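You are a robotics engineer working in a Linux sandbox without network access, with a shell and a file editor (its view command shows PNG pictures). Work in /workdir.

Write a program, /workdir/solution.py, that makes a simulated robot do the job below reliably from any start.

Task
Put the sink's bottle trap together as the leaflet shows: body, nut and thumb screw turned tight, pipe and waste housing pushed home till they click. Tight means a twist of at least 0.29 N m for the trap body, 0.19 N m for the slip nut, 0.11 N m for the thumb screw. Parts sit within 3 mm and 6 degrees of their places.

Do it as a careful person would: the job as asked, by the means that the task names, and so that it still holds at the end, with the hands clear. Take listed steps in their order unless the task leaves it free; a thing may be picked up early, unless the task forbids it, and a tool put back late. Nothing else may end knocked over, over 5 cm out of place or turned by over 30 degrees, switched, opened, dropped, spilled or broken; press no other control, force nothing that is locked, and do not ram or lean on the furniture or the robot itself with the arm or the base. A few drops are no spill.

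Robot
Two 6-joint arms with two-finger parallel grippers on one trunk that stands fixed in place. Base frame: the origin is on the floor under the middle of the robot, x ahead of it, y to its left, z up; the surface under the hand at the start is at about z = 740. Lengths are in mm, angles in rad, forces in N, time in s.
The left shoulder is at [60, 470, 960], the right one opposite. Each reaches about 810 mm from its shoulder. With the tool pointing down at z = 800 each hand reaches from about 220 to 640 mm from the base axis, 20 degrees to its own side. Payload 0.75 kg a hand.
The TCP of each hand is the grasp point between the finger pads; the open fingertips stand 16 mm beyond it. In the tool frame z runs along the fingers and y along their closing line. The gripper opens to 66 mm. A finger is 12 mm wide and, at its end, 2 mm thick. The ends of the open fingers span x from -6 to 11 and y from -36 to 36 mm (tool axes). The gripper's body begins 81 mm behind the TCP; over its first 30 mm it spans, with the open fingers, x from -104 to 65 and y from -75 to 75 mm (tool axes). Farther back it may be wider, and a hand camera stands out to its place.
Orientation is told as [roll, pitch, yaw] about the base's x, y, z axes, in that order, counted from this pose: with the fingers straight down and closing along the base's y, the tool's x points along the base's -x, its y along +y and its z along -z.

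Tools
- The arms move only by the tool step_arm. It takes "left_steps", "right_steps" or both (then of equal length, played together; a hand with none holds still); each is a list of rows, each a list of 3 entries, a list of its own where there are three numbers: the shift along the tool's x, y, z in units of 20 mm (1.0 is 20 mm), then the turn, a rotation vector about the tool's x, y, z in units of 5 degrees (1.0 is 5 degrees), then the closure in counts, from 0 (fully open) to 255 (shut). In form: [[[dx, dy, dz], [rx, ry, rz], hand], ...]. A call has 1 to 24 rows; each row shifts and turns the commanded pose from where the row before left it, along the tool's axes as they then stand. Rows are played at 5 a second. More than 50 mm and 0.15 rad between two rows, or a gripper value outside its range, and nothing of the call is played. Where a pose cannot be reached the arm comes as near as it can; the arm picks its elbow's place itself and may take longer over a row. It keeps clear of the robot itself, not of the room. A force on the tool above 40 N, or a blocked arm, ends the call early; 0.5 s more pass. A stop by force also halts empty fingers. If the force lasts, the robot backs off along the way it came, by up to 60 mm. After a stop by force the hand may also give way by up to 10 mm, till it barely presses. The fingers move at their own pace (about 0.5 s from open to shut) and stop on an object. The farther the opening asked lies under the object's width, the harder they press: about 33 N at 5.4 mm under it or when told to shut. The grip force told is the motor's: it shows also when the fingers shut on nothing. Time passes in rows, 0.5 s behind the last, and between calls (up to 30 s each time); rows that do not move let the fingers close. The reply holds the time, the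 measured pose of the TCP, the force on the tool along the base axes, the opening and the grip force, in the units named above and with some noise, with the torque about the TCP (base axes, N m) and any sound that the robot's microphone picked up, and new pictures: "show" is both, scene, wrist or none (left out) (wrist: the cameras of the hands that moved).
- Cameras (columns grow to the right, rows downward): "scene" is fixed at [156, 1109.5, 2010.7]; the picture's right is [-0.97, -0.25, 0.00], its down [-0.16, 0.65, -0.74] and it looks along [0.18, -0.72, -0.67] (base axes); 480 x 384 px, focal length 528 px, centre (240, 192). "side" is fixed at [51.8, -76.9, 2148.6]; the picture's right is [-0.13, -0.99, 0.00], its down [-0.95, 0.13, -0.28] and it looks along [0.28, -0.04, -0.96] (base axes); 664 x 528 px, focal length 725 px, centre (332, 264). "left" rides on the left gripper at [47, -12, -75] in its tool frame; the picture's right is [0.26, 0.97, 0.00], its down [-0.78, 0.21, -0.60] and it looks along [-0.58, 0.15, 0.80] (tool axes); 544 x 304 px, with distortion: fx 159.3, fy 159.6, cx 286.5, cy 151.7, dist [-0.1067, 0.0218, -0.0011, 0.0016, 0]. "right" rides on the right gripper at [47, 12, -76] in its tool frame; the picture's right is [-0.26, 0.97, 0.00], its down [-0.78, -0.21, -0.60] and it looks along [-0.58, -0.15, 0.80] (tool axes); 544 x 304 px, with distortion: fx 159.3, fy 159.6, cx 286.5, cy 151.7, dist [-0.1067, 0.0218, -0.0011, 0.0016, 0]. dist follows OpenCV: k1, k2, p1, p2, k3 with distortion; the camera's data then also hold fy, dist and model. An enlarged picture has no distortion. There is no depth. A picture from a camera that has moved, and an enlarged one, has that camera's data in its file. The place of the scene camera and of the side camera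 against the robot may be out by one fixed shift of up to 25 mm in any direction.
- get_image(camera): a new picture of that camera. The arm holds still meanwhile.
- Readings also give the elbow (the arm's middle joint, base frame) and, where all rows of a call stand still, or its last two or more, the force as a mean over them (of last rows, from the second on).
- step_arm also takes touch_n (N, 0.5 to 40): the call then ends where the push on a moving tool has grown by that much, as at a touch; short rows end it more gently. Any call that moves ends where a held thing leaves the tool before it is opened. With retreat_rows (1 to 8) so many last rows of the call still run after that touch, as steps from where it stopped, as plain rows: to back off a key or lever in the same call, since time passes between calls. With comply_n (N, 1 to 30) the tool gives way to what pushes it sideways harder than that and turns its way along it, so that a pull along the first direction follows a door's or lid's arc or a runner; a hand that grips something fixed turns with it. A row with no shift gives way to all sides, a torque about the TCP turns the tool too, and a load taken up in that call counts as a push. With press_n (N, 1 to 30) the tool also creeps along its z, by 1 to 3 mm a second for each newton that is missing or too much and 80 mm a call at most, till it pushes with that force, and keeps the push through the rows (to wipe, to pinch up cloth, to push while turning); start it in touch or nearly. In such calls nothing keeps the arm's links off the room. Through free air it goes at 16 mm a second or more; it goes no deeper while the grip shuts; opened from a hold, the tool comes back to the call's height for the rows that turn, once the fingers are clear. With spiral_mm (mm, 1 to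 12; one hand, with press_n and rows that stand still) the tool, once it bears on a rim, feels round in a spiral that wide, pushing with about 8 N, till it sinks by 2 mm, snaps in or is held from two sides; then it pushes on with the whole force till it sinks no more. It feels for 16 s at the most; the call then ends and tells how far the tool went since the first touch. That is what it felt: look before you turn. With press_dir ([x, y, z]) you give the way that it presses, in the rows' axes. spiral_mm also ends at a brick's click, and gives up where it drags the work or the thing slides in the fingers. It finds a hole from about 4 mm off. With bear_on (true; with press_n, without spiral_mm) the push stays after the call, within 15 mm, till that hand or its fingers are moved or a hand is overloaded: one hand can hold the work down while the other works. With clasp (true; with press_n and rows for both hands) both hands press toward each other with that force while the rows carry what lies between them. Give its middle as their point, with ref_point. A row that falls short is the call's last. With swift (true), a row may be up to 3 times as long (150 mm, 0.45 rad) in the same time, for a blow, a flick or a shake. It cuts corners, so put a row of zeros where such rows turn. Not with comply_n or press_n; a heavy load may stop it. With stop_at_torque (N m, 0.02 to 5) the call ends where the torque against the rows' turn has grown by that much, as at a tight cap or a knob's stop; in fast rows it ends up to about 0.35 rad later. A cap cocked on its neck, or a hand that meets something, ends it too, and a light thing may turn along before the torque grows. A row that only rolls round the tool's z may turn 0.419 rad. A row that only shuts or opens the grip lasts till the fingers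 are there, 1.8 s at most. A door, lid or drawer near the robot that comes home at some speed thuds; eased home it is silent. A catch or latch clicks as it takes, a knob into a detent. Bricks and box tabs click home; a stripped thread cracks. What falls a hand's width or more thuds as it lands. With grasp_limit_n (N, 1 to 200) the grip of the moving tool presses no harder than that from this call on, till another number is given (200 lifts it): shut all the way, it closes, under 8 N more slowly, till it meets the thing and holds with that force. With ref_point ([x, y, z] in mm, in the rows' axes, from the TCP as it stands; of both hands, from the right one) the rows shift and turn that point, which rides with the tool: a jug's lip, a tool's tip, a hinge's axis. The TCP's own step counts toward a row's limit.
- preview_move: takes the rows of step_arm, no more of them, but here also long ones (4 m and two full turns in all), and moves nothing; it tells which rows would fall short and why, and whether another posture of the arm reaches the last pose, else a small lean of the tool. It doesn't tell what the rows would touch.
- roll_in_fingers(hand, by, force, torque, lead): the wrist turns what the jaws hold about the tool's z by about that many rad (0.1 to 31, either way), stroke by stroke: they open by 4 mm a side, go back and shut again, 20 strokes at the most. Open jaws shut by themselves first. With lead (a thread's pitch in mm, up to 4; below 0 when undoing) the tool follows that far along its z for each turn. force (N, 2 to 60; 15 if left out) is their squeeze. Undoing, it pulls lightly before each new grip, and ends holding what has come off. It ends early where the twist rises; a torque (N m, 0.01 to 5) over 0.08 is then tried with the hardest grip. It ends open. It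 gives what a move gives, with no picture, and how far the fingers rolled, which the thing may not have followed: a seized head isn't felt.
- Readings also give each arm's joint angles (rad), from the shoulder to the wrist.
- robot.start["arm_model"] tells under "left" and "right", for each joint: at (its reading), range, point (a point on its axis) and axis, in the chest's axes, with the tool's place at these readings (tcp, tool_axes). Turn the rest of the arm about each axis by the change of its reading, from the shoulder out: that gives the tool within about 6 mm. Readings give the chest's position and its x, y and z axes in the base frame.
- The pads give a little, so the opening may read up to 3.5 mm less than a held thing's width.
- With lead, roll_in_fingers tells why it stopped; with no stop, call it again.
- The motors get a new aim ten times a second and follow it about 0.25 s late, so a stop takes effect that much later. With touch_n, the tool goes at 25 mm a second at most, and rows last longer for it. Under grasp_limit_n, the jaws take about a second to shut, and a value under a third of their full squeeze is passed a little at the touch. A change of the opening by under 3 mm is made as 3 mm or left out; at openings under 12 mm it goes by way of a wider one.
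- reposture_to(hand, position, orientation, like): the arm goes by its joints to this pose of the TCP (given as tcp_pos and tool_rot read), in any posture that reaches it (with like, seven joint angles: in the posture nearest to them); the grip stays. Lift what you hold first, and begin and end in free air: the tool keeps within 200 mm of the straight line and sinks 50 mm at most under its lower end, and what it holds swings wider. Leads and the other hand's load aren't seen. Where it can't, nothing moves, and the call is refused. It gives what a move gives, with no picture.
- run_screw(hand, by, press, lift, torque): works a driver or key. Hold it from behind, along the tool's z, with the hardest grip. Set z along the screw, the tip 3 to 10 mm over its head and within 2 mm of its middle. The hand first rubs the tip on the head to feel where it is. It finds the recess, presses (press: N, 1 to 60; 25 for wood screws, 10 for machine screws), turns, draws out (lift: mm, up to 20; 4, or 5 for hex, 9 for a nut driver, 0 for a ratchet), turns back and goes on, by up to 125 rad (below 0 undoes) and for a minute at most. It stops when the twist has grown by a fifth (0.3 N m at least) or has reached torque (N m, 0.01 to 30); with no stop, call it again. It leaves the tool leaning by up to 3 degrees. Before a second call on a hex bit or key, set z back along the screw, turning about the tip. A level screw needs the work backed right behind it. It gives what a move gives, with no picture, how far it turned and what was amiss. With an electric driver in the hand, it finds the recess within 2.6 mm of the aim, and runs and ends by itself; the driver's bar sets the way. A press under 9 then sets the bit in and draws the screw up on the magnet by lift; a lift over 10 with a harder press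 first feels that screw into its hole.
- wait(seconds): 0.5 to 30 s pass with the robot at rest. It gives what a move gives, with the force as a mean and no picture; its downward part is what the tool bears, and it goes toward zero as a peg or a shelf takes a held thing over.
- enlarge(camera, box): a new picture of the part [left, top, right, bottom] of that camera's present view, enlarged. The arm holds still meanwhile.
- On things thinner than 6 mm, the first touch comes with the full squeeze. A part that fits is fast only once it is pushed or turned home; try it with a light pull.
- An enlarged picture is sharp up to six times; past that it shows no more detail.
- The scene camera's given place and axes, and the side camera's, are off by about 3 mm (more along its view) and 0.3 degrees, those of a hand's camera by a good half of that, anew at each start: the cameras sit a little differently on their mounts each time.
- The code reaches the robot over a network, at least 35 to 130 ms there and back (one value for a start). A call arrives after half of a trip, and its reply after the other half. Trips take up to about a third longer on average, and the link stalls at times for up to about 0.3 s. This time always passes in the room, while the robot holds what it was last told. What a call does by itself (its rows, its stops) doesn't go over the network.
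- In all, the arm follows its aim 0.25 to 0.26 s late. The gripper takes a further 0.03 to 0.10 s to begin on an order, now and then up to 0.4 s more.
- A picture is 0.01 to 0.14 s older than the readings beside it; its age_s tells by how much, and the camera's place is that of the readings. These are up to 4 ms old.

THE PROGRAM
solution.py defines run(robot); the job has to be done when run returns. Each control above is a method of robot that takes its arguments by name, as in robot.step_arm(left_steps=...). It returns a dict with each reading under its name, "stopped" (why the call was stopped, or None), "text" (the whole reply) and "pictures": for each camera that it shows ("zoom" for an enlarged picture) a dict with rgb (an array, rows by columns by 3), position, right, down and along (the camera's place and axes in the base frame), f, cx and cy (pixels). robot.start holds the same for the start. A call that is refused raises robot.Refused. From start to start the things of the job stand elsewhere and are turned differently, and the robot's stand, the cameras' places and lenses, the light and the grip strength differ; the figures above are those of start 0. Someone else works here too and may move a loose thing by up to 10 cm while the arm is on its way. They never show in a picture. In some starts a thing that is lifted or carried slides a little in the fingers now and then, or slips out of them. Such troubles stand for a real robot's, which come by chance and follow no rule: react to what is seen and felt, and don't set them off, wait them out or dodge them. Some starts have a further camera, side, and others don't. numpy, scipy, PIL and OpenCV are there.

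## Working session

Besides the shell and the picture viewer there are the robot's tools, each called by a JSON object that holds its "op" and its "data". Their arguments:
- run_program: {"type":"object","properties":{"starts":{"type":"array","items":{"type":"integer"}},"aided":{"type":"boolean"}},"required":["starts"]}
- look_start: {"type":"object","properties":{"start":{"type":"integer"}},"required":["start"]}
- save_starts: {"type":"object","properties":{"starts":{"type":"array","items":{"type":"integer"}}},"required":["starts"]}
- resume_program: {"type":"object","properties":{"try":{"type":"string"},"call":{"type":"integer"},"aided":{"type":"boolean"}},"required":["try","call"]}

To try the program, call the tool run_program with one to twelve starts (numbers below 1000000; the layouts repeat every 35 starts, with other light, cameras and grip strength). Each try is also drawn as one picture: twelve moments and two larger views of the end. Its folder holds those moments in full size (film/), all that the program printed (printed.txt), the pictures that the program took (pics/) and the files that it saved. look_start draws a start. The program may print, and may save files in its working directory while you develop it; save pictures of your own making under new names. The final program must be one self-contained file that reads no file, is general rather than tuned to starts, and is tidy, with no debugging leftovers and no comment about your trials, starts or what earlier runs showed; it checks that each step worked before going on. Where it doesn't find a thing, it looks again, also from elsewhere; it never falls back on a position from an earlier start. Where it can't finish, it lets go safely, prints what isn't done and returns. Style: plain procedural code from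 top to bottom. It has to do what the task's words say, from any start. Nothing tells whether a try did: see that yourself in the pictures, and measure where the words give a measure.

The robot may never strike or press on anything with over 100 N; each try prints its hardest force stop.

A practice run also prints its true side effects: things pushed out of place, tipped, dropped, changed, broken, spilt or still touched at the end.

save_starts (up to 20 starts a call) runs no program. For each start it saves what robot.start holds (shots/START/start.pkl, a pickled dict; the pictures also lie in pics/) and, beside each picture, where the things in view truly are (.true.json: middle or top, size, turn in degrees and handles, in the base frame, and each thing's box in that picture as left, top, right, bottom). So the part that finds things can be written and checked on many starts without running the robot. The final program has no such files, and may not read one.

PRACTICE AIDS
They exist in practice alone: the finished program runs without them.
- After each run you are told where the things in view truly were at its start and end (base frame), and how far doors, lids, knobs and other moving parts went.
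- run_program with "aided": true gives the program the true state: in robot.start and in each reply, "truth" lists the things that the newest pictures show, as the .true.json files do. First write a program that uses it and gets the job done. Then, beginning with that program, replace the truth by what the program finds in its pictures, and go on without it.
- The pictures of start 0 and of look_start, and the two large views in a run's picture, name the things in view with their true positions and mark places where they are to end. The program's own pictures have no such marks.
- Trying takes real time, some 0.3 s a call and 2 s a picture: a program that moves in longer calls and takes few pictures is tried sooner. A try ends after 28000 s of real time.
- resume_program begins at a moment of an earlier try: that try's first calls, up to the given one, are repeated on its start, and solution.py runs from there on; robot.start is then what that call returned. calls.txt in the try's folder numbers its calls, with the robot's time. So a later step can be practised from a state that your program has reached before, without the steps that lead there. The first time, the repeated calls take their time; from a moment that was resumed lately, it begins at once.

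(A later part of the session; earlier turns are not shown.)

```bash
cd /workdir; cat src/3a_vision.py src/5_looking.py
```

```text
# ---------------------------------------------------------------- pictures

def picture_pose(picture):
    return frame(rot(rotvec(np.c_[picture["right"], picture["down"], picture["along"]])), picture["position"])


def snapshot(hand, box):
    """An enlarged picture of a hand camera, with the arms' joints at that moment."""
    picture = state.robot.enlarge(camera=hand, box=[int(v) for v in box])["pictures"]["zoom"]
    state.joints[hand] = joints_near(hand, state.joints[hand], picture_pose(picture) @ inv(state.mount[hand]), .03)
    return Record(hand=hand, joints=dict(state.joints), widths=dict(state.width), rgb=np.asarray(picture["rgb"]),
                  f=picture["f"], centre=np.array([picture["cx"], picture["cy"]]), maps={})


def box_around(hand, points):
    """The part of a hand camera's picture that holds these points of the room."""
    lens = state.lens[hand]
    seen = apply(inv(tool_pose(hand) @ camera_mount(hand)), points)
    flat = np.clip(seen[:, :2] / np.maximum(seen[:, 2:], 10), -2, 2)
    r2 = (flat ** 2).sum(1, keepdims=True)
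    pixels = lens["f"] * flat * (1 + lens["dist"][0] * r2 + lens["dist"][1] * r2 ** 2) + [lens["cx"], lens["cy"]]
    size = np.array(np.shape(lens["rgb"])[1::-1])
    span = size * np.clip((np.ptp(pixels, axis=0) / size).max(), 1 / 6, 1)
    corner = np.clip((pixels.min(0) + pixels.max(0) - span) / 2, 0, size - span)
    return np.r_[corner, corner + span]


def project(view, points):
    return view.f * points[..., :2] / points[..., 2:] + view.centre


def edge_normals(view, points, ways):
    along = unit(project(view, points + .1 * ways) - project(view, points))
    return np.c_[along[:, 1], -along[:, 0]]


def pixel_effect(view, points, normals, about):
    """How far each point's image moves along its normal for a twist of the thing."""
    push = view.f / points[:, 2:] * np.c_[normals, -(normals * points[:, :2]).sum(1) / points[:, 2]]
    return np.c_[push, np.cross(points - about, push)]


def in_picture(view, points):
    pixels = project(view, points)
    return ((pixels > 2) & (pixels < np.array(view.rgb.shape[1::-1]) - 3)).all(1) & (points[:, 2] > 10)


def in_glare(view, points):
    """Which points fall where sunlight has burnt the picture out."""
    if "glare" not in view.maps:
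        view.maps["glare"] = cv2.erode(view.rgb.min(2), np.ones((7, 7))) > 238
    columns, rows = np.round(project(view, points)).astype(int).T
    return view.maps["glare"][rows, columns]


def unhidden(view, points, others=()):
    """Which points (camera frame) are not behind a finger, the other arm or another thing."""
    to_camera = inv(tool_pose(view.hand, view.joints[view.hand]) @ camera_mount(view.hand))
    free = np.ones(len(points), bool)
    for hand in HANDS:
        for corners in finger_points(view.widths[hand]):
            planes = ConvexHull(apply(to_camera @ tool_pose(hand, view.joints[hand]), corners)).equations
            slope = points @ planes[:, :3].T + 1e-9
            cut = (1.2 - planes[:, 3]) / slope
            free &= np.where(slope < 0, cut, 0).max(1) > np.where(slope > 0, cut, 1).min(1)
    centres, radii = arm_balls(OTHER[view.hand], view.joints[OTHER[view.hand]], 0)
    centres, ways = apply(to_camera, centres[radii > 10]), unit(points)
    along = np.clip(ways @ centres.T, 0, norm(points, axis=1, keepdims=True))
    free &= (norm(along[..., None] * ways[:, None] - centres, axis=2) > radii[radii > 10]).all(1)
    for other in others:
        pose = expected_view(other, view)[0]
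        middle = apply(pose, other.shape.middle)
        if len(points) and norm(np.cross(ways, middle), axis=1).min() < other.shape.size:
            hits = ray_hits(other.shape, apply(inv(pose), points), -ways @ pose[:3, :3])
            free &= ~((hits > 1) & (hits < norm(points, axis=1, keepdims=True))).any(1)
    return free


PAD = 200


def edge_maps(view, scale):
    """The picture's edges at a smaller scale, one padded map for each of twelve directions."""
    if scale not in view.maps:
        small = cv2.resize(view.rgb, None, fx=scale, fy=scale, interpolation=cv2.INTER_AREA)
        small = cv2.GaussianBlur(small.astype(np.float32), (0, 0), .6)
        gx, gy = cv2.Scharr(small, -1, 1, 0) / 32, cv2.Scharr(small, -1, 0, 1) / 32
        a, b = (gx * gx - gy * gy).sum(2), (2 * gx * gy).sum(2)
        strength = np.hypot(a, b) / (.35 + small.mean(2) / 150) ** 2
        strength, way = strength / (strength + 36), np.arctan2(b, a)
        maps = [strength * (np.maximum(np.cos(way - k * PI / 6), 0) ** 4 - .15) for k in range(12)]
        view.maps[scale] = np.array([np.pad(cv2.GaussianBlur(m, (0, 0), 1), PAD) for m in maps], np.float32)
    return view.maps[scale]


def shift_scores(view, scale, points, ways, weights, radius):
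    """How well an outline matches the picture's edges at each shift up to radius (scaled pixels)."""
    maps = edge_maps(view, scale)
    windows = np.lib.stride_tricks.sliding_window_view(maps, (2 * radius + 1,) * 2, axis=(1, 2))
    normals = edge_normals(view, points, ways)
    way = np.round(np.arctan2(normals[:, 1], normals[:, 0]) * 12 / PI).astype(int) % 12
    corner = np.round((project(view, points) + .5) * scale - .5).astype(int) + PAD - radius
    corner = np.clip(corner, 0, np.array(windows.shape[2:0:-1]) - 1)
    return np.tensordot(weights.astype(np.float32), windows[way, corner[:, 1], corner[:, 0]], 1) / weights.sum()


def clear_outline(view, shape, pose, gap, others):
    points, ways, weights = outline(shape, pose, gap)
    keep = in_picture(view, points) & unhidden(view, points, others)
    keep[keep] = ~in_glare(view, points[keep])
    return points[keep], ways[keep], weights[keep], weights[keep].sum() / weights.sum()


def rough_fit(view, shape, pose, cov, others):
    """Searches the poses that the belief allows for the one whose outline matches best."""
    middle = apply(pose, shape.middle)
    points, ways, weights, _ = clear_outline(view, shape, pose, 2.5, others)
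    if len(points) < 12:
        return pose
    scale = min(1.0, round(1.4 * middle[2] / view.f, 2))
    effect = scale * np.array([pixel_effect(view, points, np.tile(n, (len(points), 1)), middle) for n in np.eye(2)])
    slide = effect.mean(1)
    slide_cov = slide @ cov @ slide.T + .01 * np.eye(2)
    per_slide = cov @ slide.T @ np.linalg.inv(slide_cov)
    rest = np.linalg.cholesky(cov - per_slide @ slide @ cov + 1e-10 * np.eye(6))
    across = scale * pixel_effect(view, points, edge_normals(view, points, ways), middle)
    _, sizes, modes = np.linalg.svd(across @ rest / np.sqrt(len(points)), full_matrices=False)
    radius = int(np.clip(3 * np.sqrt(slide_cov.diagonal().max()), 1, 70))
    slides = np.stack(np.meshgrid(*[np.arange(-radius, radius + 1)] * 2), -1)
    penalty = ((slides @ np.linalg.inv(slide_cov)) * slides).sum(2)
    counts = [min(int(2.2 * size + .3), most) for size, most in zip(sizes, (5, 2, 1))]
    best = (-np.inf, pose)
    for amounts in itertools.product(*[np.arange(-n, n + 1) * 2.6 / (n + .5) for n in counts]):
        twist = rest @ (amounts @ modes[:3])
        move = twisted(np.eye(4), twist, middle)
        scores = shift_scores(view, scale, apply(move, points), ways @ move[:3, :3].T, weights, radius)
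        scores = scores - .004 * (penalty + np.dot(amounts, amounts))
        if scores.max() > best[0]:
            best = (scores.max(), twisted(pose, twist + per_slide @ slides.reshape(-1, 2)[scores.argmax()], middle))
    return best[1]


def edges_across(image, pixels, normals, span):
    """The four strongest edges on a line across each outline point: offsets and strengths."""
    steps = np.arange(-span - 1.5, span + 1.6, .5)
    colours = 0
    for aside in (-1.5, 0, 1.5):
        start = pixels + aside * np.c_[-normals[:, 1], normals[:, 0]]
        at = (start[:, None] + steps[:, None] * normals[:, None]).astype(np.float32)
        colours = colours + cv2.remap(image, at[..., 0], at[..., 1], cv2.INTER_CUBIC, borderMode=cv2.BORDER_REPLICATE) / 3
    contrast = norm(colours[:, 2:] - colours[:, :-2], axis=2) / (.35 + colours[:, 1:-1].mean(2) / 150)
    a, b, c = contrast[:, :-2], contrast[:, 1:-1], contrast[:, 2:]
    peaks = np.where((b > a) & (b >= c), b, 0)
    offsets = steps[2:-2] + np.clip(.25 * (a - c) / np.minimum(a - 2 * b + c, -1e-6), -1, 1)
    order = np.argsort(-peaks, 1)[:, :4]
    return np.take_along_axis(offsets, order, 1), np.take_along_axis(peaks, order, 1)


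def match(view, thing, others=()):
    """Fits the thing's outline to a picture. The result's support is the share of it found as edges."""
    shape = thing.shape
    expected, by_arms, by_own = expected_view(thing, view)
    by_arms = by_arms - by_own @ thing.gain
    sight = apply(expected, shape.middle)
    noise = np.diag([.12] * 3 + [.012] * 3) ** 2
    noise[:3, :3] += np.outer(sight, sight) * (.2 / shape.size) ** 2
    cov = by_arms @ state.errors_cov @ by_arms.T + by_own @ thing.cov @ by_own.T + 4 * noise
    belief = np.linalg.inv(cov)
    pose = rough_fit(view, shape, expected, cov, others)
    if norm(pose_gap(shape, pose, expected) * np.repeat([1, shape.size], 3)) > 4:
        pose = rough_fit(view, shape, pose, np.linalg.inv(belief + np.diag([.1] * 3 + [100] * 3)), others)
    image = cv2.GaussianBlur(view.rgb.astype(np.float32), (0, 0), .7)
    zoom = view.f / sight[2]
    result = Record(hand=view.hand, joints=view.joints, support=0, share=0, age=0, pose=pose, surprise=0)
    for slack in (.6 * zoom + .5, .3 * zoom + .6, .15 * zoom + .6, .05 * zoom + .65, .05 * zoom + .65):
        points, ways, weights, result.share = clear_outline(view, shape, pose, 1, others)
        if len(points) < 30:
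            return result
        middle = apply(pose, shape.middle)
        normals = edge_normals(view, points, ways)
        offsets, strengths = edges_across(image, project(view, points), normals, int(3 * slack + 2))
        quality = strengths ** 2 / (strengths ** 2 + 36) * np.sqrt(strengths / (strengths[:, :1] + 1e-6))
        effect = pixel_effect(view, points, normals, middle)
        moved, twist = pose_gap(shape, pose, expected), np.zeros(6)
        for _ in range(8):
            odds = quality * np.exp(-.5 * ((offsets - (effect @ twist)[:, None]) / slack) ** 2)
            odds *= weights[:, None] / (odds.sum(1, keepdims=True) + .15)
            normal, pull = effect.T * odds.sum(1) @ effect / 4, effect.T @ (odds * offsets).sum(1) / 4
            twist = np.linalg.solve(normal + belief, pull - belief @ moved)
        result.pose, pose = pose, twisted(pose, twist, middle)
    result.offset = np.linalg.solve(normal + np.diag([1e-4] * 3 + [1] * 3), pull)
    result.weight = np.linalg.solve(np.eye(6) + normal @ noise, normal)
    by_direction = np.linalg.solve(normals.T * weights @ normals + np.eye(2), normals.T * odds.sum(1) @ normals)
    result.support = min(odds.sum() / weights.sum(), np.linalg.eigvals(by_direction).real.min() + .1)
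    result.surprise = (moved + twist) @ belief @ (moved + twist)
    return result


# ---------------------------------------------------------------- looking

# Views of a part: the turn of the line of sight from the arm's bearing, its tilt and the hand's roll.
VIEWS_ROUND = ((0, .3, 0), (.6, .7, 1.3), (-.6, .7, -1.3), (0, .1, -2.5), (1.3, .9, 0), (-1.3, .9, 0), (PI, .3, 2.3))
NUDGED = [5, 5, 1, .02, .02, .1]
SLID = [2, 1, 3, .04, .12, .08]


def viewing_pose(hand, target, distance, yaw, tilt, spin, inward=.15):
    """The tool pose from which its camera sees the target past the fingers, looking along yaw and tilt."""
    camera = camera_mount(hand)[:3, 3]
    sight = unit(Z - inward * unit(camera * [1, 1, 0]))
    turn = pointing(yaw, tilt, spin) @ rot(unit(np.cross(sight, Z)) * angle(sight, Z))
    return frame(turn, target - turn @ (camera + distance * sight))


def nearer_hand(place):
    return "left" if place[1] > 0 else "right"


def overview(hand, place):
    """A picture from high above of about 450 by 230 mm of the table round a place."""
    target = np.r_[place[:2], BOARD_TOP]
    for tilt in np.arange(0, 1, .1):
        yaw = bearing(hand, target)
        joints = joints_for(hand, viewing_pose(hand, target, 400, yaw, tilt, yaw + .26 * SIDE[hand], .06))
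        if joints is not None and clearance(hand, joints, spare=["arm"]) > 30:
            travel(hand, joints)
            return snapshot(hand, [170, 0, 404, 131])
    raise Trouble("a part of the table cannot be seen from above")


def face(hand, target, wish, distance=180):
    """Brings the hand's camera to the free place nearest to the wished view of a point."""
    offsets = sorted(itertools.product(range(-4, 5), range(-3, 5), range(-3, 4), range(4)), key=norm)
    for offset in offsets:
        turn, tilt, spin, farther = np.r_[wish, distance] + np.multiply(offset, [.3, .15, .5, 25])
        joints = joints_for(hand, viewing_pose(hand, target, farther, bearing(hand, target) + turn, tilt, spin))
        if joints is not None and clearance(hand, joints, spare=["arm"]) > 28:
            return travel(hand, joints)
    raise Trouble("a part cannot be looked at closely")


def picture_of(hand, place, radius):
    return snapshot(hand, box_around(hand, place + radius * np.vstack([np.eye(3), -np.eye(3)])))


def picture_with(hand, names, margin=10):
    points = np.vstack([apply(pose_of(state.things[name]), state.things[name].shape.hull) for name in names])
    return snapshot(hand, box_around(hand, np.vstack([points + margin * way for way in (X, -X, Y, -Y)])))


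def loosen(name, spread):
    """Starts a new belief about a thing that may have been moved by about this much."""
    thing = state.things[name]
    state.things[name] = new_thing(name, own_pose(thing), spread, thing.hand)


def fits(sighting):
    return sighting.support > .62 and sighting.share > .2 and sighting.surprise < 30


def sight(view, name, spread=None):
    """Tells whether the picture shows the thing where it is believed, or within spread; keeps what it shows."""
    thing = state.things[name]
    others = [other for other in state.things.values() if other is not thing]
    sighting = match(view, thing, others)
    if spread is not None:
        moved = new_thing(name, own_pose(thing), spread, thing.hand)
        second = match(view, moved, others)
        if fits(second) and (not fits(sighting) or second.support > sighting.support + .03):
            thing, sighting = moved, second
    if fits(sighting):
        state.things[name] = thing
        add_sighting(thing, sighting)
    return fits(sighting)


def set_level(thing):
    """A part found standing on the board or the table stands level there, which tells the arms' tilt."""
    pose = own_pose(thing)
    for level in [BOARD_TOP + PEG_HEIGHT] if thing.name in state.on_pegs else [BOARD_TOP, TABLE_TOP]:
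        if angle(pose[:3, 2], Z) < .05 and abs(pose[2, 3] - level) < (15 if thing.name in state.on_pegs else 4):
            upright = frame(rot(np.cross(pose[:3, 2], Z)) @ pose[:3, :3], np.r_[pose[:2, 3], level])
            thing.guess, thing.pivot = upright, apply(upright, thing.shape.middle)
            thing.twist, thing.spread = pose_gap(thing.shape, pose, upright), np.array([30, 30, .5, .01, .01, .2])
            adjust()


def identify(hand, place, names, views=2):
    """Looks closely at a place from several sides and keeps whichever of these parts lies there."""
    face(hand, place, VIEWS_ROUND[0], 150 + max(state.shapes[name].size for name in names))
    view = picture_of(hand, place, 35 + max(state.shapes[name].size for name in names))
    spots = [place + 25 * heading(k * PI / 2) for k in range(4)] if views > 2 else [place]
    for leans in (RESTS, dict.fromkeys(names, range(0, 181, 15))):
        found = [c for c in candidates(view, {name: leans[name] for name in names}, spots)
                 if c.merit > .2 and c.sighting.support > .67 and (views > 2 or is_vacant(c))]
        if found:
            break
    else:
        return False
    best = max(found, key=lambda c: c.merit * c.sighting.support ** 6)
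    thing = state.things[best.name] = new_thing(best.name, best.pose, [30, 30, 30, .3, .3, .3])
    add_sighting(thing, best.sighting)
    for wish in VIEWS_ROUND[1:] if len(state.things) % 2 else VIEWS_ROUND[2:0:-1] + VIEWS_ROUND[3:]:
        face(hand, middle_of(thing), wish)
        sight(picture_with(hand, [best.name], 25 if views > 2 else 10), best.name)
        if len(thing.sightings) >= views:
            break
    if len(thing.sightings) < 2:
        state.sighted.pop()
        del state.things[best.name]
        adjust()
        return False
    set_level(thing)
    return True


def is_vacant(candidate):
    """Whether a part could rest at the candidate's pose, in front of the leaflet and not inside another."""
    lowest = apply(candidate.pose, state.shapes[candidate.name].hull)[:, 2].min()
    x, y, _ = candidate.place
    return (TABLE_TOP - 12 < lowest < BOARD_TOP + 20 and (x < state.leaflet_x + 20 or y < state.leaflet_y)
            and all(norm((middle_of(thing) - candidate.place)[:2]) > 25 for thing in state.things.values()
                    if thing.name in RESTS))


def pick_out(views, names, rests, close_views=2):
    """Goes to the likeliest places in these pictures, best first, till all these parts are identified."""
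    wanted = {name: RESTS[name][:rests] for name in names if name not in state.things}
    found = [c for view in views for c in candidates(view, wanted)]
    tried = []
    for c in sorted(found, key=lambda c: -c.merit):
        missing = [name for name in names if name not in state.things]
        if (c.name in missing and c.merit > .08 and len(tried) < 3 + len(wanted) and (close_views > 2 or is_vacant(c))
                and all(norm((c.place - place)[:2]) > 20 for place in tried)):
            tried.append(c.place)
            identify(c.sighting.hand if close_views > 2 else nearer_hand(c.place), c.place, missing, close_views)
    return all(name in state.things for name in names)


def sweep(hand, offset=0):
    """Overviews of this hand's half of the table."""
    near, far = (40, 300) if hand == "left" else (-170, -430)
    return [overview(hand, np.array(place) + offset) for place in ((330, far), (490, far), (490, near), (330, near))]


def search(names, rests=None, close_views=2, hands=HANDS):
    """Sweeps the table from changing places till these parts are found."""
    for offset in ((-50, 60), (60, -70), (0, 130)):
        if all(name in state.things for name in names):
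            return
        pick_out([view for hand in hands for view in sweep(hand, offset)], names, rests, close_views)
    missing = [name for name in names if name not in state.things]
    if missing:
        raise Trouble("cannot find the " + " and the ".join(missing))


def find_again(name):
    """Looks for a part that is not where it was believed: first round that place, then everywhere."""
    state.on_pegs.discard(name)
    if name in state.things:
        place = middle_of(state.things.pop(name))
        if pick_out([overview(nearer_hand(place), place + 60 * way * X) for way in (-1, 1)], [name], None):
            return
    search([name])


def locate_board():
    """Places the board, its pegs and its block by the rings on the pegs."""
    known = np.array([FIXTURES[name + " peg"] for name in RINGS])
    seen = np.array([middle_of(state.things[name])[:2] for name in RINGS])
    pairs = sorted(itertools.combinations(range(3), 2), key=lambda p: -norm(known[p[0]] - known[p[1]]))
    for i, j in pairs:
        along = (seen[i] - seen[j]) / (known[i] - known[j])[1]
        if abs(norm(along) - 1) < .03 and abs(along[0]) < .1:
            break
    turn = rot(Z * np.arctan2(-along[0], along[1]))
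    state.board = frame(turn, np.r_[seen[i] - turn[:2, :2] @ known[i], BOARD_TOP])
    state.leaflet_x, state.leaflet_y = state.board[:2, 3] + [190, -80]
    for name, place in FIXTURES.items():
        state.things[name] = new_thing(name, state.board @ shift([*place, 0]), [5, 5, 1, .005, .005, .03])


def survey():
    """Learns each arm's errors on a coloured ring, then finds the board and all the other parts."""
    views = {}
    for hand in HANDS:
        park(hand)
    for hand, ring in (("left", "washer"), ("right", "gasket")):
        views[hand] = sweep(hand)
        state.wood[hand] = wood_tint(views[hand])
        pick_out(views[hand], [ring], 1, len(VIEWS_ROUND))
        search([ring], 1, len(VIEWS_ROUND), [hand])
    state.leaflet_x, state.leaflet_y = middle_of(state.things["gasket"])[:2] + [250, 50]
    pick_out(views["left"] + views["right"], list(RESTS), 1)
    search(list(RESTS))
    far_hand = OTHER[state.things["bowl"].sightings[0].hand]
    for wish in VIEWS_ROUND[:2]:
        face(far_hand, middle_of(state.things["bowl"]), wish)
        sight(picture_with(far_hand, ["bowl"], 20), "bowl")
    locate_board()
```

```bash
cd /workdir; cat src/7_steps.py dev/dbg.py dev/e2.py dev/e3.py tmp/sv.py; cat src/3b_finding.py | head -150
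```

```text
# ---------------------------------------------------------------- putting the trap together

AXIAL = [0.0]
SLANTED = np.radians([0, 15, -15, 30, -30, 45, -45, 55, -55, 65, -65])
ANY_WAY = np.radians(range(-165, 181, 15))


def stack_pose():
    """The upright pose of the bowl with all that is on it so far."""
    pose = pose_of(state.things["bowl"])
    return frame(rot(np.cross(pose[:3, 2], Z)) @ pose[:3, :3], pose[:3, 3])


def bring_over(hand, name, roll=0.0):
    """Holds the part over the stack, on its axis, with the wrist's roll near this value."""
    top = state.shapes["bowl"].height
    held = own_pose(state.things[name])
    options = []
    for yaw in np.arange(24) * PI / 12:
        place = stack_pose() @ frame(rot(Z * yaw), Z * (top - 8))
        cost = room_for(hand, place @ inv(held), state.grip.opening, "bowl")
        if cost is not None:
            options.append((cost + abs(joints_for(hand, place @ inv(held))[5] - roll), place))
    if not options:
        raise Trouble(f"the {name} cannot be brought over the trap")
    place = min(options, key=lambda option: option[0])[1]
    come_over(hand, place @ inv(held))
    view = picture_with(hand, [name, "bowl"])
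    for thing, spread in ((name, SLID), ("bowl", NUDGED)):
        sight(view, thing, spread)
    straighten(hand, place @ inv(own_pose(state.things[name])))


def lower(hand, name, height, bear=4):
    """Steers the held part's foot down the stack's axis toward this height. Gives the height it got to."""
    foot = own_pose(state.things[name])[:3, 3]
    stack = pose_of(state.things["bowl"])
    steer(hand, foot, apply(stack, Z * height), bear=bear)
    return apply(inv(stack) @ tool_pose(hand), foot)[2]


def seat_of(hand, name):
    """Looks at the part on the stack from above and from the side: its pose in the bowl's frame."""
    for side in (False, True):
        if side:
            face(hand, middle_of(state.things[name]), (1.0, 1.05, 0), 190)
        view = picture_with(hand, [name, "bowl"])
        for thing in ("bowl", name):
            sight(view, thing, [4, 4, 4, .1, .1, .2])
    return inv(pose_of(state.things["bowl"])) @ pose_of(state.things[name])


def add_to_stack(name, seat):
    upright = frame(rot(Z * np.arctan2(seat[1, 0], seat[0, 0])), Z * seat[2, 3])
    pieces = [(profile, upright @ pose) for profile, pose in state.things.pop(name).shape.pieces]
    state.shapes["bowl"] = make_shape(state.shapes["bowl"].pieces + pieces)
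    loosen("bowl", [1, 1, .5, .005, .005, .05])


# ======== dev only
import pickle, time, os, traceback
np.set_printoptions(linewidth=200, suppress=True, precision=2)
TRUE_NAMES={'trap bowl':'bowl','bowl seal':'seal','pipe washer':'washer','waste gasket':'gasket','slip nut':'nut','inlet pipe':'pipe','waste housing':'housing','waste strainer':'strainer','thumb screw':'screw','trap body':'body','trap board':'board','trap leaflet':'leaflet'}
VIEWS=[]; LOG=[]; TRUTH={}; CALLS=[0]
def say(*a):
    with open('o.txt','a') as f: print(*a,file=f)
class Spy:
    def __init__(s,robot): s.r=robot; s.start=robot.start; s.Refused=robot.Refused; s.eat(robot.start)
    def eat(s,r):
        for t in r.get('truth') or []: TRUTH[TRUE_NAMES.get(t['name'],t['name'])]=t
    def __getattr__(s,n):
        def f(**k):
            CALLS[0]+=1
            r=getattr(s.r,n)(**k); s.eat(r)
            if n not in('enlarge','get_image'):
                x=[l for l in r['text'].split('\n') if not l.startswith(('right_','chest','left_','time','truth')) and 'joints allow' not in l]
                if x or r['stopped']: say('   !!',CALLS[0],n,r['stopped'],x)
                h=k.get('hand') or ('left' if 'left_steps' in k else 'right')
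                note(r);q=state.joints[h];c=read_joints(h,state.aim[h]);p=tool_pose(h)[:3,3];F=np.array(r[h+'_force']);b=bearing(h,p)
                LOG.append(dict(call=CALLS[0],hand=h,q=q,aim=state.aim[h],F=F,M=r[h+'_moment'],n=len(k.get(h+'_steps',[])),rows=k.get(h+'_steps'),stopped=r['stopped'],t=r['time']))
                with open('moves.txt','a') as g: print(CALLS[0],n[:4] if n!='step_arm' else '',h[0],len(k.get(h+'_steps',[])),f'r{reach(h,p):.1f} t{b*550:.1f} z{p[2]:.1f} F {F@heading(b):.0f} {F@heading(b+PI/2):.0f} {F[2]:.1f} Mz',r[h+'_moment'][2],'w',r[h+'_gripper_width'],r[h+'_grip_force'],f'q6 {q[5]:.2f} lag',*((q-c)*1e3).round().astype(int) if c is not None else '',*[f'{a}={b}' for a,b in k.items() if 'steps' not in a],x or '',file=g)
            return r
        return f
def _peek(r,h):
    q=np.array(r[h+'_joint angles'])[[0,1,3,4,5,6]];q[[0,3,5]]*=-SIDE[h];return q
_snapshot=snapshot
def snapshot(hand,box):
    v=_snapshot(hand,box); v.truth=dict(TRUTH); v.call=CALLS[0]; v.tag=''; VIEWS.append(v); return v
def dump():
    pickle.dump(LOG,open('log.pkl','wb'))
    pickle.dump(dict(views=[{k:x for k,x in vars(v).items() if k!='maps'} for v in VIEWS],mount=state.mount,errors=state.errors,wood=state.wood,cov=state.errors_cov),open('views.pkl','wb'))
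def outside(P,rad,cam=None):
    cam=cam or ('side' if 'side' in state.lens else 'scene');c=state.lens[cam];d=apply(inv(picture_pose(c)),P)
    u=c['f']*d[:2]/d[2]+[c['cx'],c['cy']];r=c['f']*rad/d[2]
    return state.robot.enlarge(camera=cam,box=[int(max(x,0)) for x in np.r_[u-r,u+r]])
def tr(n):
    t=TRUTH[n];return f"{n} {t['centre']} yaw {t['yaw']} tilt {t['tilt']} z {t['foot_top_z']}"
_edge_maps=edge_maps;_kept=[]
def edge_maps(view,scale):
    if not any(v is view for v in _kept):
        _kept.append(view)
        if len(_kept)>2: _kept.pop(0).maps={}
    return _edge_maps(view,scale)
def _dots(view,shape,pose):
    try: view.__dict__.setdefault('dots',[]).append(project(view,clear_outline(view,shape,pose,1.5,())[0]))
    except Exception: pass
def desc(n):
    t=state.things[n];P=pose_of(t);s=f"{n} at {P[:3,3].round(1)} tilt {np.degrees(angle(P[:3,2],Z)):.1f}"
    if t.hand: O=own_pose(t);s+=f" in hand {O[:3,3].round(1)} axis {(O[:3,2]*57.3).round(1)}"
    return s
_match=match;LAST=[]
def match(view,thing,others=()):
    s=_match(view,thing,others);LAST.append(s);del LAST[:-2];return s
_sight=sight
def sight(view,name,spread=None):
    del LAST[:];old=state.things[name];ok=_sight(view,name,spread);view.tag+=' '+name+('' if ok else '?');t=state.things[name]
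    _dots(view,t.shape,t.sightings[-1].pose if ok else LAST[-1].pose)
    say(f"#{view.call} {view.hand[0]} sight {'ok' if ok else 'FAIL'}{' new' if t is not old else ''}",' '.join(f's{s.support:.2f} h{s.share:.2f} x{s.surprise:.0f}' for s in LAST),desc(name));return ok
_identify=identify
def identify(hand,place,names,*a):
    before=set(state.things);ok=_identify(hand,place,names,*a);say(f'#{CALLS[0]} identify',place.round(),set(state.things)-before or 'NOTHING');return ok
def checkpoint(tag):
    say(f'== checkpoint {tag} call {CALLS[0]} t {state.reply["time"]}')
    pickle.dump(({k:v for k,v in vars(state).items() if k not in('robot',)},CALLS[0],TRUTH),open(f'cp_{tag}.pkl','wb'))
def restore(robot):
    """Loads the checkpoint whose readings match this start, if any."""
    import glob
    if robot.start['time']==0: start_up(Spy(robot));return False
    for f in sorted(glob.glob('/workdir/runs/*/cp_*.pkl'),reverse=True):
        o=open(os.path.dirname(f)+'/o.txt').read();tag=os.path.basename(f)[3:-4]
        t=[float(l.split()[-1]) for l in o.split('\n') if l.startswith(f'== checkpoint {tag} ')]
        if not t or abs(t[-1]-robot.start['time'])>40: continue
        d,c,T=pickle.load(open(f,'rb'))
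        if all(norm(np.subtract(d['reply'][h+'_tcp_pos'],robot.start[h+'_tcp_pos']))<.9 for h in HANDS):
            vars(state).update(d);CALLS[0]=c;TRUTH.update(T);state.robot=Spy(robot);note(robot.start);say('restored',f);return True
    raise RuntimeError('no checkpoint %s %s'%(robot.start['time'],robot.start['left_tcp_pos']))
_steer=steer
def steer(hand,tip,target,*a,**k):
    c=CALLS[0];ok=_steer(hand,tip,target,*a,**k);m=apply(tool_pose(hand),tip)-target;q=state.joints[hand][0]
    say(f'#{CALLS[0]} {hand[0]} steer {CALLS[0]-c} steps {"ok" if ok else "HIT"} rad {m@heading(q):.1f} tan {m@heading(q+PI/2):.1f} z {m[2]:.1f} F {state.reply[hand+"_force"]} reach {reach(hand,target):.0f}');return ok
_pick=pick
def pick(hand,name,grip):
    T=pose_of(state.things[name])@grip.pose;say(f'#{CALLS[0]} PICK {name} {hand} w {grip.width} pitch {np.degrees(grip.pitch):.0f} tilt {np.degrees(angle(T[:3,2],-Z)):.0f} slant {T[2,1]:.2f} cost {grip.cost:.2f}')
    _pick(hand,name,grip);say('   width',state.width[hand],state.reply[hand+'_grip_force'])
def photo(hand,P,rad,tag):
    v=picture_of(hand,P,rad);v.tag=tag;return v
def S(seat): return f'seat {seat[:3,3].round(1)} tilt {np.degrees(angle(seat[:3,2],Z)):.1f}'
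def run(robot):
    try:
        restore(robot);hand='left';name='seal';state.holds=dict(HOLDS)
        pick(hand,name,usable_grips(hand,name,AXIAL)[0])
        bring_over(hand,name)
        say('height',lower(hand,name,32));outside(middle_of(state.things['bowl']),60,'scene')
        let_go(hand);back_off(hand);seat=seat_of(hand,name);say(S(seat));add_to_stack(name,seat)
        pause(hand);checkpoint('seal')
        name='body';hand=nearer_hand(middle_of(state.things[name]));P=middle_of(state.things[name])
        spots=free_spots(name,lambda p:3*max(0,reach(hand,p)-500)+.2*norm(p-P))
        say(spots,move_part(hand,name,SLANTED,[shift(p) for p in spots]))
        pause(hand);checkpoint('bodyup')
    except Exception: say(traceback.format_exc());print('EXC')
    finally: dump()
def run(robot):
    try:
        restore(robot);park('right');park('left')
        state.leaflet_x=900
        for hand in HANDS:
            for r in (400,480,550):
                b=.35*SIDE[hand]
                goal=frame(pointing(b),SHOULDER[hand]*[1,1,0]+r*heading(b)+Z*810)
                travel(hand,joints_for(hand,shift(Z*120)@goal));slide(hand,-Z*30)
                for i in range(50): slide(hand,-Z*1.5)
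                for i in range(6): pause(hand)
                for i in range(12): slide(hand,Z*4)
            park(hand)
    except Exception: say(traceback.format_exc());print('EXC')
    finally: dump()
import pickle,sys,re,os
from PIL import Image,ImageDraw
sys.path.insert(0,'/workdir/tmp')
from mont import mont
if os.path.exists('/workdir/tmp/m1.png'): os.remove('/workdir/tmp/m1.png')
V=pickle.load(open(sys.argv[1]+'/views.pkl','rb'))['views'];ims=[]
for i,v in enumerate(V):
    if re.search(sys.argv[2],f"#{v['call']} {v['tag']}"):
        im=Image.fromarray(v['rgb']);d=ImageDraw.Draw(im)
        if len(sys.argv)<6:
            for u in v.get('dots',[]): d.point([tuple(x) for x in u],fill=(0,255,0))
        d.text((2,2),f"{v['call']} {v['hand'][0]} {v['tag']}",fill=(255,255,0));ims.append(im)
mont(ims,'/workdir/tmp/m1.png',int(sys.argv[3]),float(sys.argv[4]))
# ---------------------------------------------------------------- finding parts in a picture

# The leans of its axis (degrees) at which a part comes to rest; the first is how it is laid out.
RESTS = {"bowl": (0, 180, 84), "seal": (0,), "body": (91, 0, 180), "washer": (0,), "nut": (0, 180, 90),
         "pipe": (87.4, 0, 180), "housing": (0, 180, 72, 90), "gasket": (0,), "strainer": (0, 180, 38, 160),
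         "screw": (90, 180, 68)}
RINGS = ("seal", "washer", "gasket")
PEG_HEIGHT = 10.0


def resting_poses(shape, lean, level):
    """The part's poses at rest over the origin, in steps of yaw."""
    steps = max(1, int(max(shape.size, 32) * np.sin(lean)))
    for roll in (1.31, -1.31) if steps > 1 and shape.hull[:, 0].max() > 40 else (0,):
        for yaw in np.arange(steps) * 2 * PI / steps:
            turn = rot(Z * yaw) @ rot(Y * lean) @ rot(Z * roll)
            yield frame(turn, np.r_[-(turn @ shape.middle)[:2], level - (shape.hull @ turn[2]).min()])


def from_above(view):
    """The picture redrawn as if its camera looked straight down, at two pixels to the mm."""
    camera = tool_pose(view.hand, view.joints[view.hand]) @ camera_mount(view.hand)
    above = frame(pointing(0), camera[:3, 3])
    height = camera[2, 3] - BOARD_TOP - 15
    lens = np.array([[view.f, 0, view.centre[0]], [0, view.f, view.centre[1]], [0, 0, 1]])
    warp = np.diag([2 * height, 2 * height, 1]) @ (inv(above) @ camera)[:3, :3] @ np.linalg.inv(lens)
    rows, columns = view.rgb.shape[:2]
    corners = np.array([[0, 0, 1], [columns, 0, 1], [0, rows, 1], [columns, rows, 1]]) @ warp.T
    corners = np.clip(corners[:, :2] / np.maximum(corners[:, 2:], .05), -1000, 1000)
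    low = corners.min(0)
    warp = np.array([[1, 0, -low[0]], [0, 1, -low[1]], [0, 0, 1]]) @ warp
    rgb = cv2.warpPerspective(view.rgb, warp, (np.ptp(corners, axis=0) + 9).astype(int).tolist(),
                              borderMode=cv2.BORDER_REPLICATE)
    return Record(rgb=rgb, f=2 * height, centre=-low, maps={}, pose=above, to_view=inv(camera) @ above)


def busy_spots(view, top):
    """Places on the table where edges of many directions meet, as they do on a part."""
    maps = np.maximum(edge_maps(top, .35)[:, PAD:-PAD, PAD:-PAD], 0)
    busy = np.sort([cv2.GaussianBlur(m, (0, 0), 13) for m in maps], axis=0)[:8].mean(0)
    rows, columns = np.nonzero((busy == cv2.dilate(busy, np.ones((25, 25)))) & (busy > .0025))
    points = np.c_[np.c_[columns, rows] / .35 - top.centre, np.full(len(rows), top.f)] / 2
    seen = apply(top.to_view, points)
    spots = apply(top.pose, points)[in_picture(view, seen) & unhidden(view, seen)]
    return spots[(spots[:, 0] > 170) & (spots[:, 0] < 780) & (np.abs(spots[:, 1]) < 680)]


def tints(rgb):
    """Redness and yellowness of colours, free of their brightness."""
    light = np.log(rgb + 8.0)
    return light[..., :2] - light[..., 1:]


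def wood_tint(views):
    """The board's tint in a camera, by which that camera's colour cast is allowed for."""
    tint = tints(np.array([view.rgb[::4, ::4] for view in views])).reshape(-1, 2)
    warmth = tint @ [.5, .85]
    return np.median(tint[warmth > np.percentile(warmth, 90) - .2], 0)


def coloured_like(name, hand, rgb):
    """Which of these pixels have the colour of the part or of paper."""
    red, yellow = np.moveaxis(tints(rgb) - state.wood[hand], -1, 0)
    cool, crimson = -(1.05 * red + 1.75 * yellow), red - .55 * yellow
    light, burnt = np.log(rgb.mean(-1) + 8), rgb.min(-1) > 225
    if name == "seal":
        return (light < np.percentile(light, 65) - .55) & (cool < 1.9) & (crimson < .2)
    if name == "washer":
        return cool > 1.9
    if name == "gasket":
        return crimson > .17
    if name == "screw":
        return (yellow > .15) & (crimson < -.13)
    if name == "paper":
        return (np.abs(cool - .95) < .3) & (np.abs(crimson) < .07) & ~burnt
    return (cool > .55) & (cool < 2) & (crimson < .17) | burnt


def colour_match(name, view, shape, pose):
    """From 0 to 1: the part's colour inside its outline, none in its bore, and no leaflet round it."""
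    middle = apply(pose, shape.middle)
    across = unit(np.cross(middle, X))
    grid = np.linspace(-1.3, 1.3, 27) * shape.size
    points = (middle + grid[:, None, None] * across + grid[:, None] * unit(np.cross(middle, across))).reshape(-1, 3)
    points = points[in_picture(view, points) & unhidden(view, points)]
    inside = np.isfinite(ray_hits(shape, apply(inv(pose), points), unit(points) @ pose[:3, :3])).any(1)
    pixels = np.round(project(view, points)).astype(int)
    sides = ConvexHull(project(view, apply(pose, shape.hull))).equations
    outside = (pixels @ sides[:, :2].T + sides[:, 2]).max(1) > -1
    if inside.sum() < 5 or outside.sum() < 5:
        return 0
    rgb = view.rgb[pixels[:, 1], pixels[:, 0]]
    like = coloured_like(name, view.hand, rgb)
    bore = ~inside & ~outside
    merit = like[inside].mean() * (1 - .6 * like[bore].sum() / (bore.sum() + 15))
    return merit * (1 - .8 * coloured_like("paper", view.hand, rgb)[outside].mean())


def best_rests(top, name, lean, spot):
    """The few resting poses near a spot whose outlines match the edges best, with their scores."""
    shape = state.shapes[name]
    scale, radius = (.35, 26) if shape.size > 25 else (.6, 40)
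    scored = []
    for pose in resting_poses(shape, np.radians(lean), BOARD_TOP + PEG_HEIGHT * (name in state.on_pegs)):
        pose = inv(top.pose) @ shift(spot * [1, 1, 0]) @ pose
        scores = shift_scores(top, scale, *outline(shape, pose, shape.size / 10), radius)
        row, column = np.unravel_index(scores.argmax(), scores.shape)
        scored.append((scores.max(), shift(np.r_[column - radius, row - radius, 0] / (2 * scale)) @ pose))
    return sorted(scored, key=lambda pair: -pair[0])[:3]


def candidates(view, wanted, spots=None):
    """Likely poses in one picture for the wanted parts, {name: leans}, at given spots or anywhere."""
    top = from_above(view)
    spots = busy_spots(view, top) if spots is None else spots
    found = []
    for name, leans in wanted.items():
        shape = state.shapes[name]
        colour = cv2.blur(coloured_like(name, view.hand, top.rgb[::4, ::4]).astype(np.float32), (35, 35))
        bests = []
        for spot, lean in itertools.product(spots, leans):
            pixel = project(top, apply(inv(top.pose), spot)).astype(int) // 4
            column, row = np.clip(pixel, 0, np.array(colour.shape[::-1]) - 1)
            if colour[row, column] > (.15 if shape.size > 40 else .015):
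                bests += [(score * colour_match(name, view, shape, top.to_view @ pose), top.pose @ pose)
                          for score, pose in best_rests(top, name, lean, spot)]
        for score, pose in sorted(bests, key=lambda pair: -pair[0])[:5 + len(leans) // 3]:
            sway = .03 if len(leans) < 5 else .1
            thing = new_thing(name, pose, [3, 3, 6, sway, sway, .12])
            _, by_arms, by_own = expected_view(thing, view)
            thing.gain = np.linalg.solve(by_own, by_arms)
            sighting = match(view, thing) if score > .03 else None
            if sighting and sighting.share > .5:
                seen = top.pose @ inv(top.to_view) @ sighting.pose
                merit = sighting.support ** 2 * colour_match(name, view, shape, sighting.pose) * sighting.share ** .3
                found.append(Record(name=name, pose=seen, place=apply(seen, shape.middle), merit=merit, sighting=sighting))
    view.maps = {}
    return sorted(found, key=lambda candidate: -candidate.merit)
```

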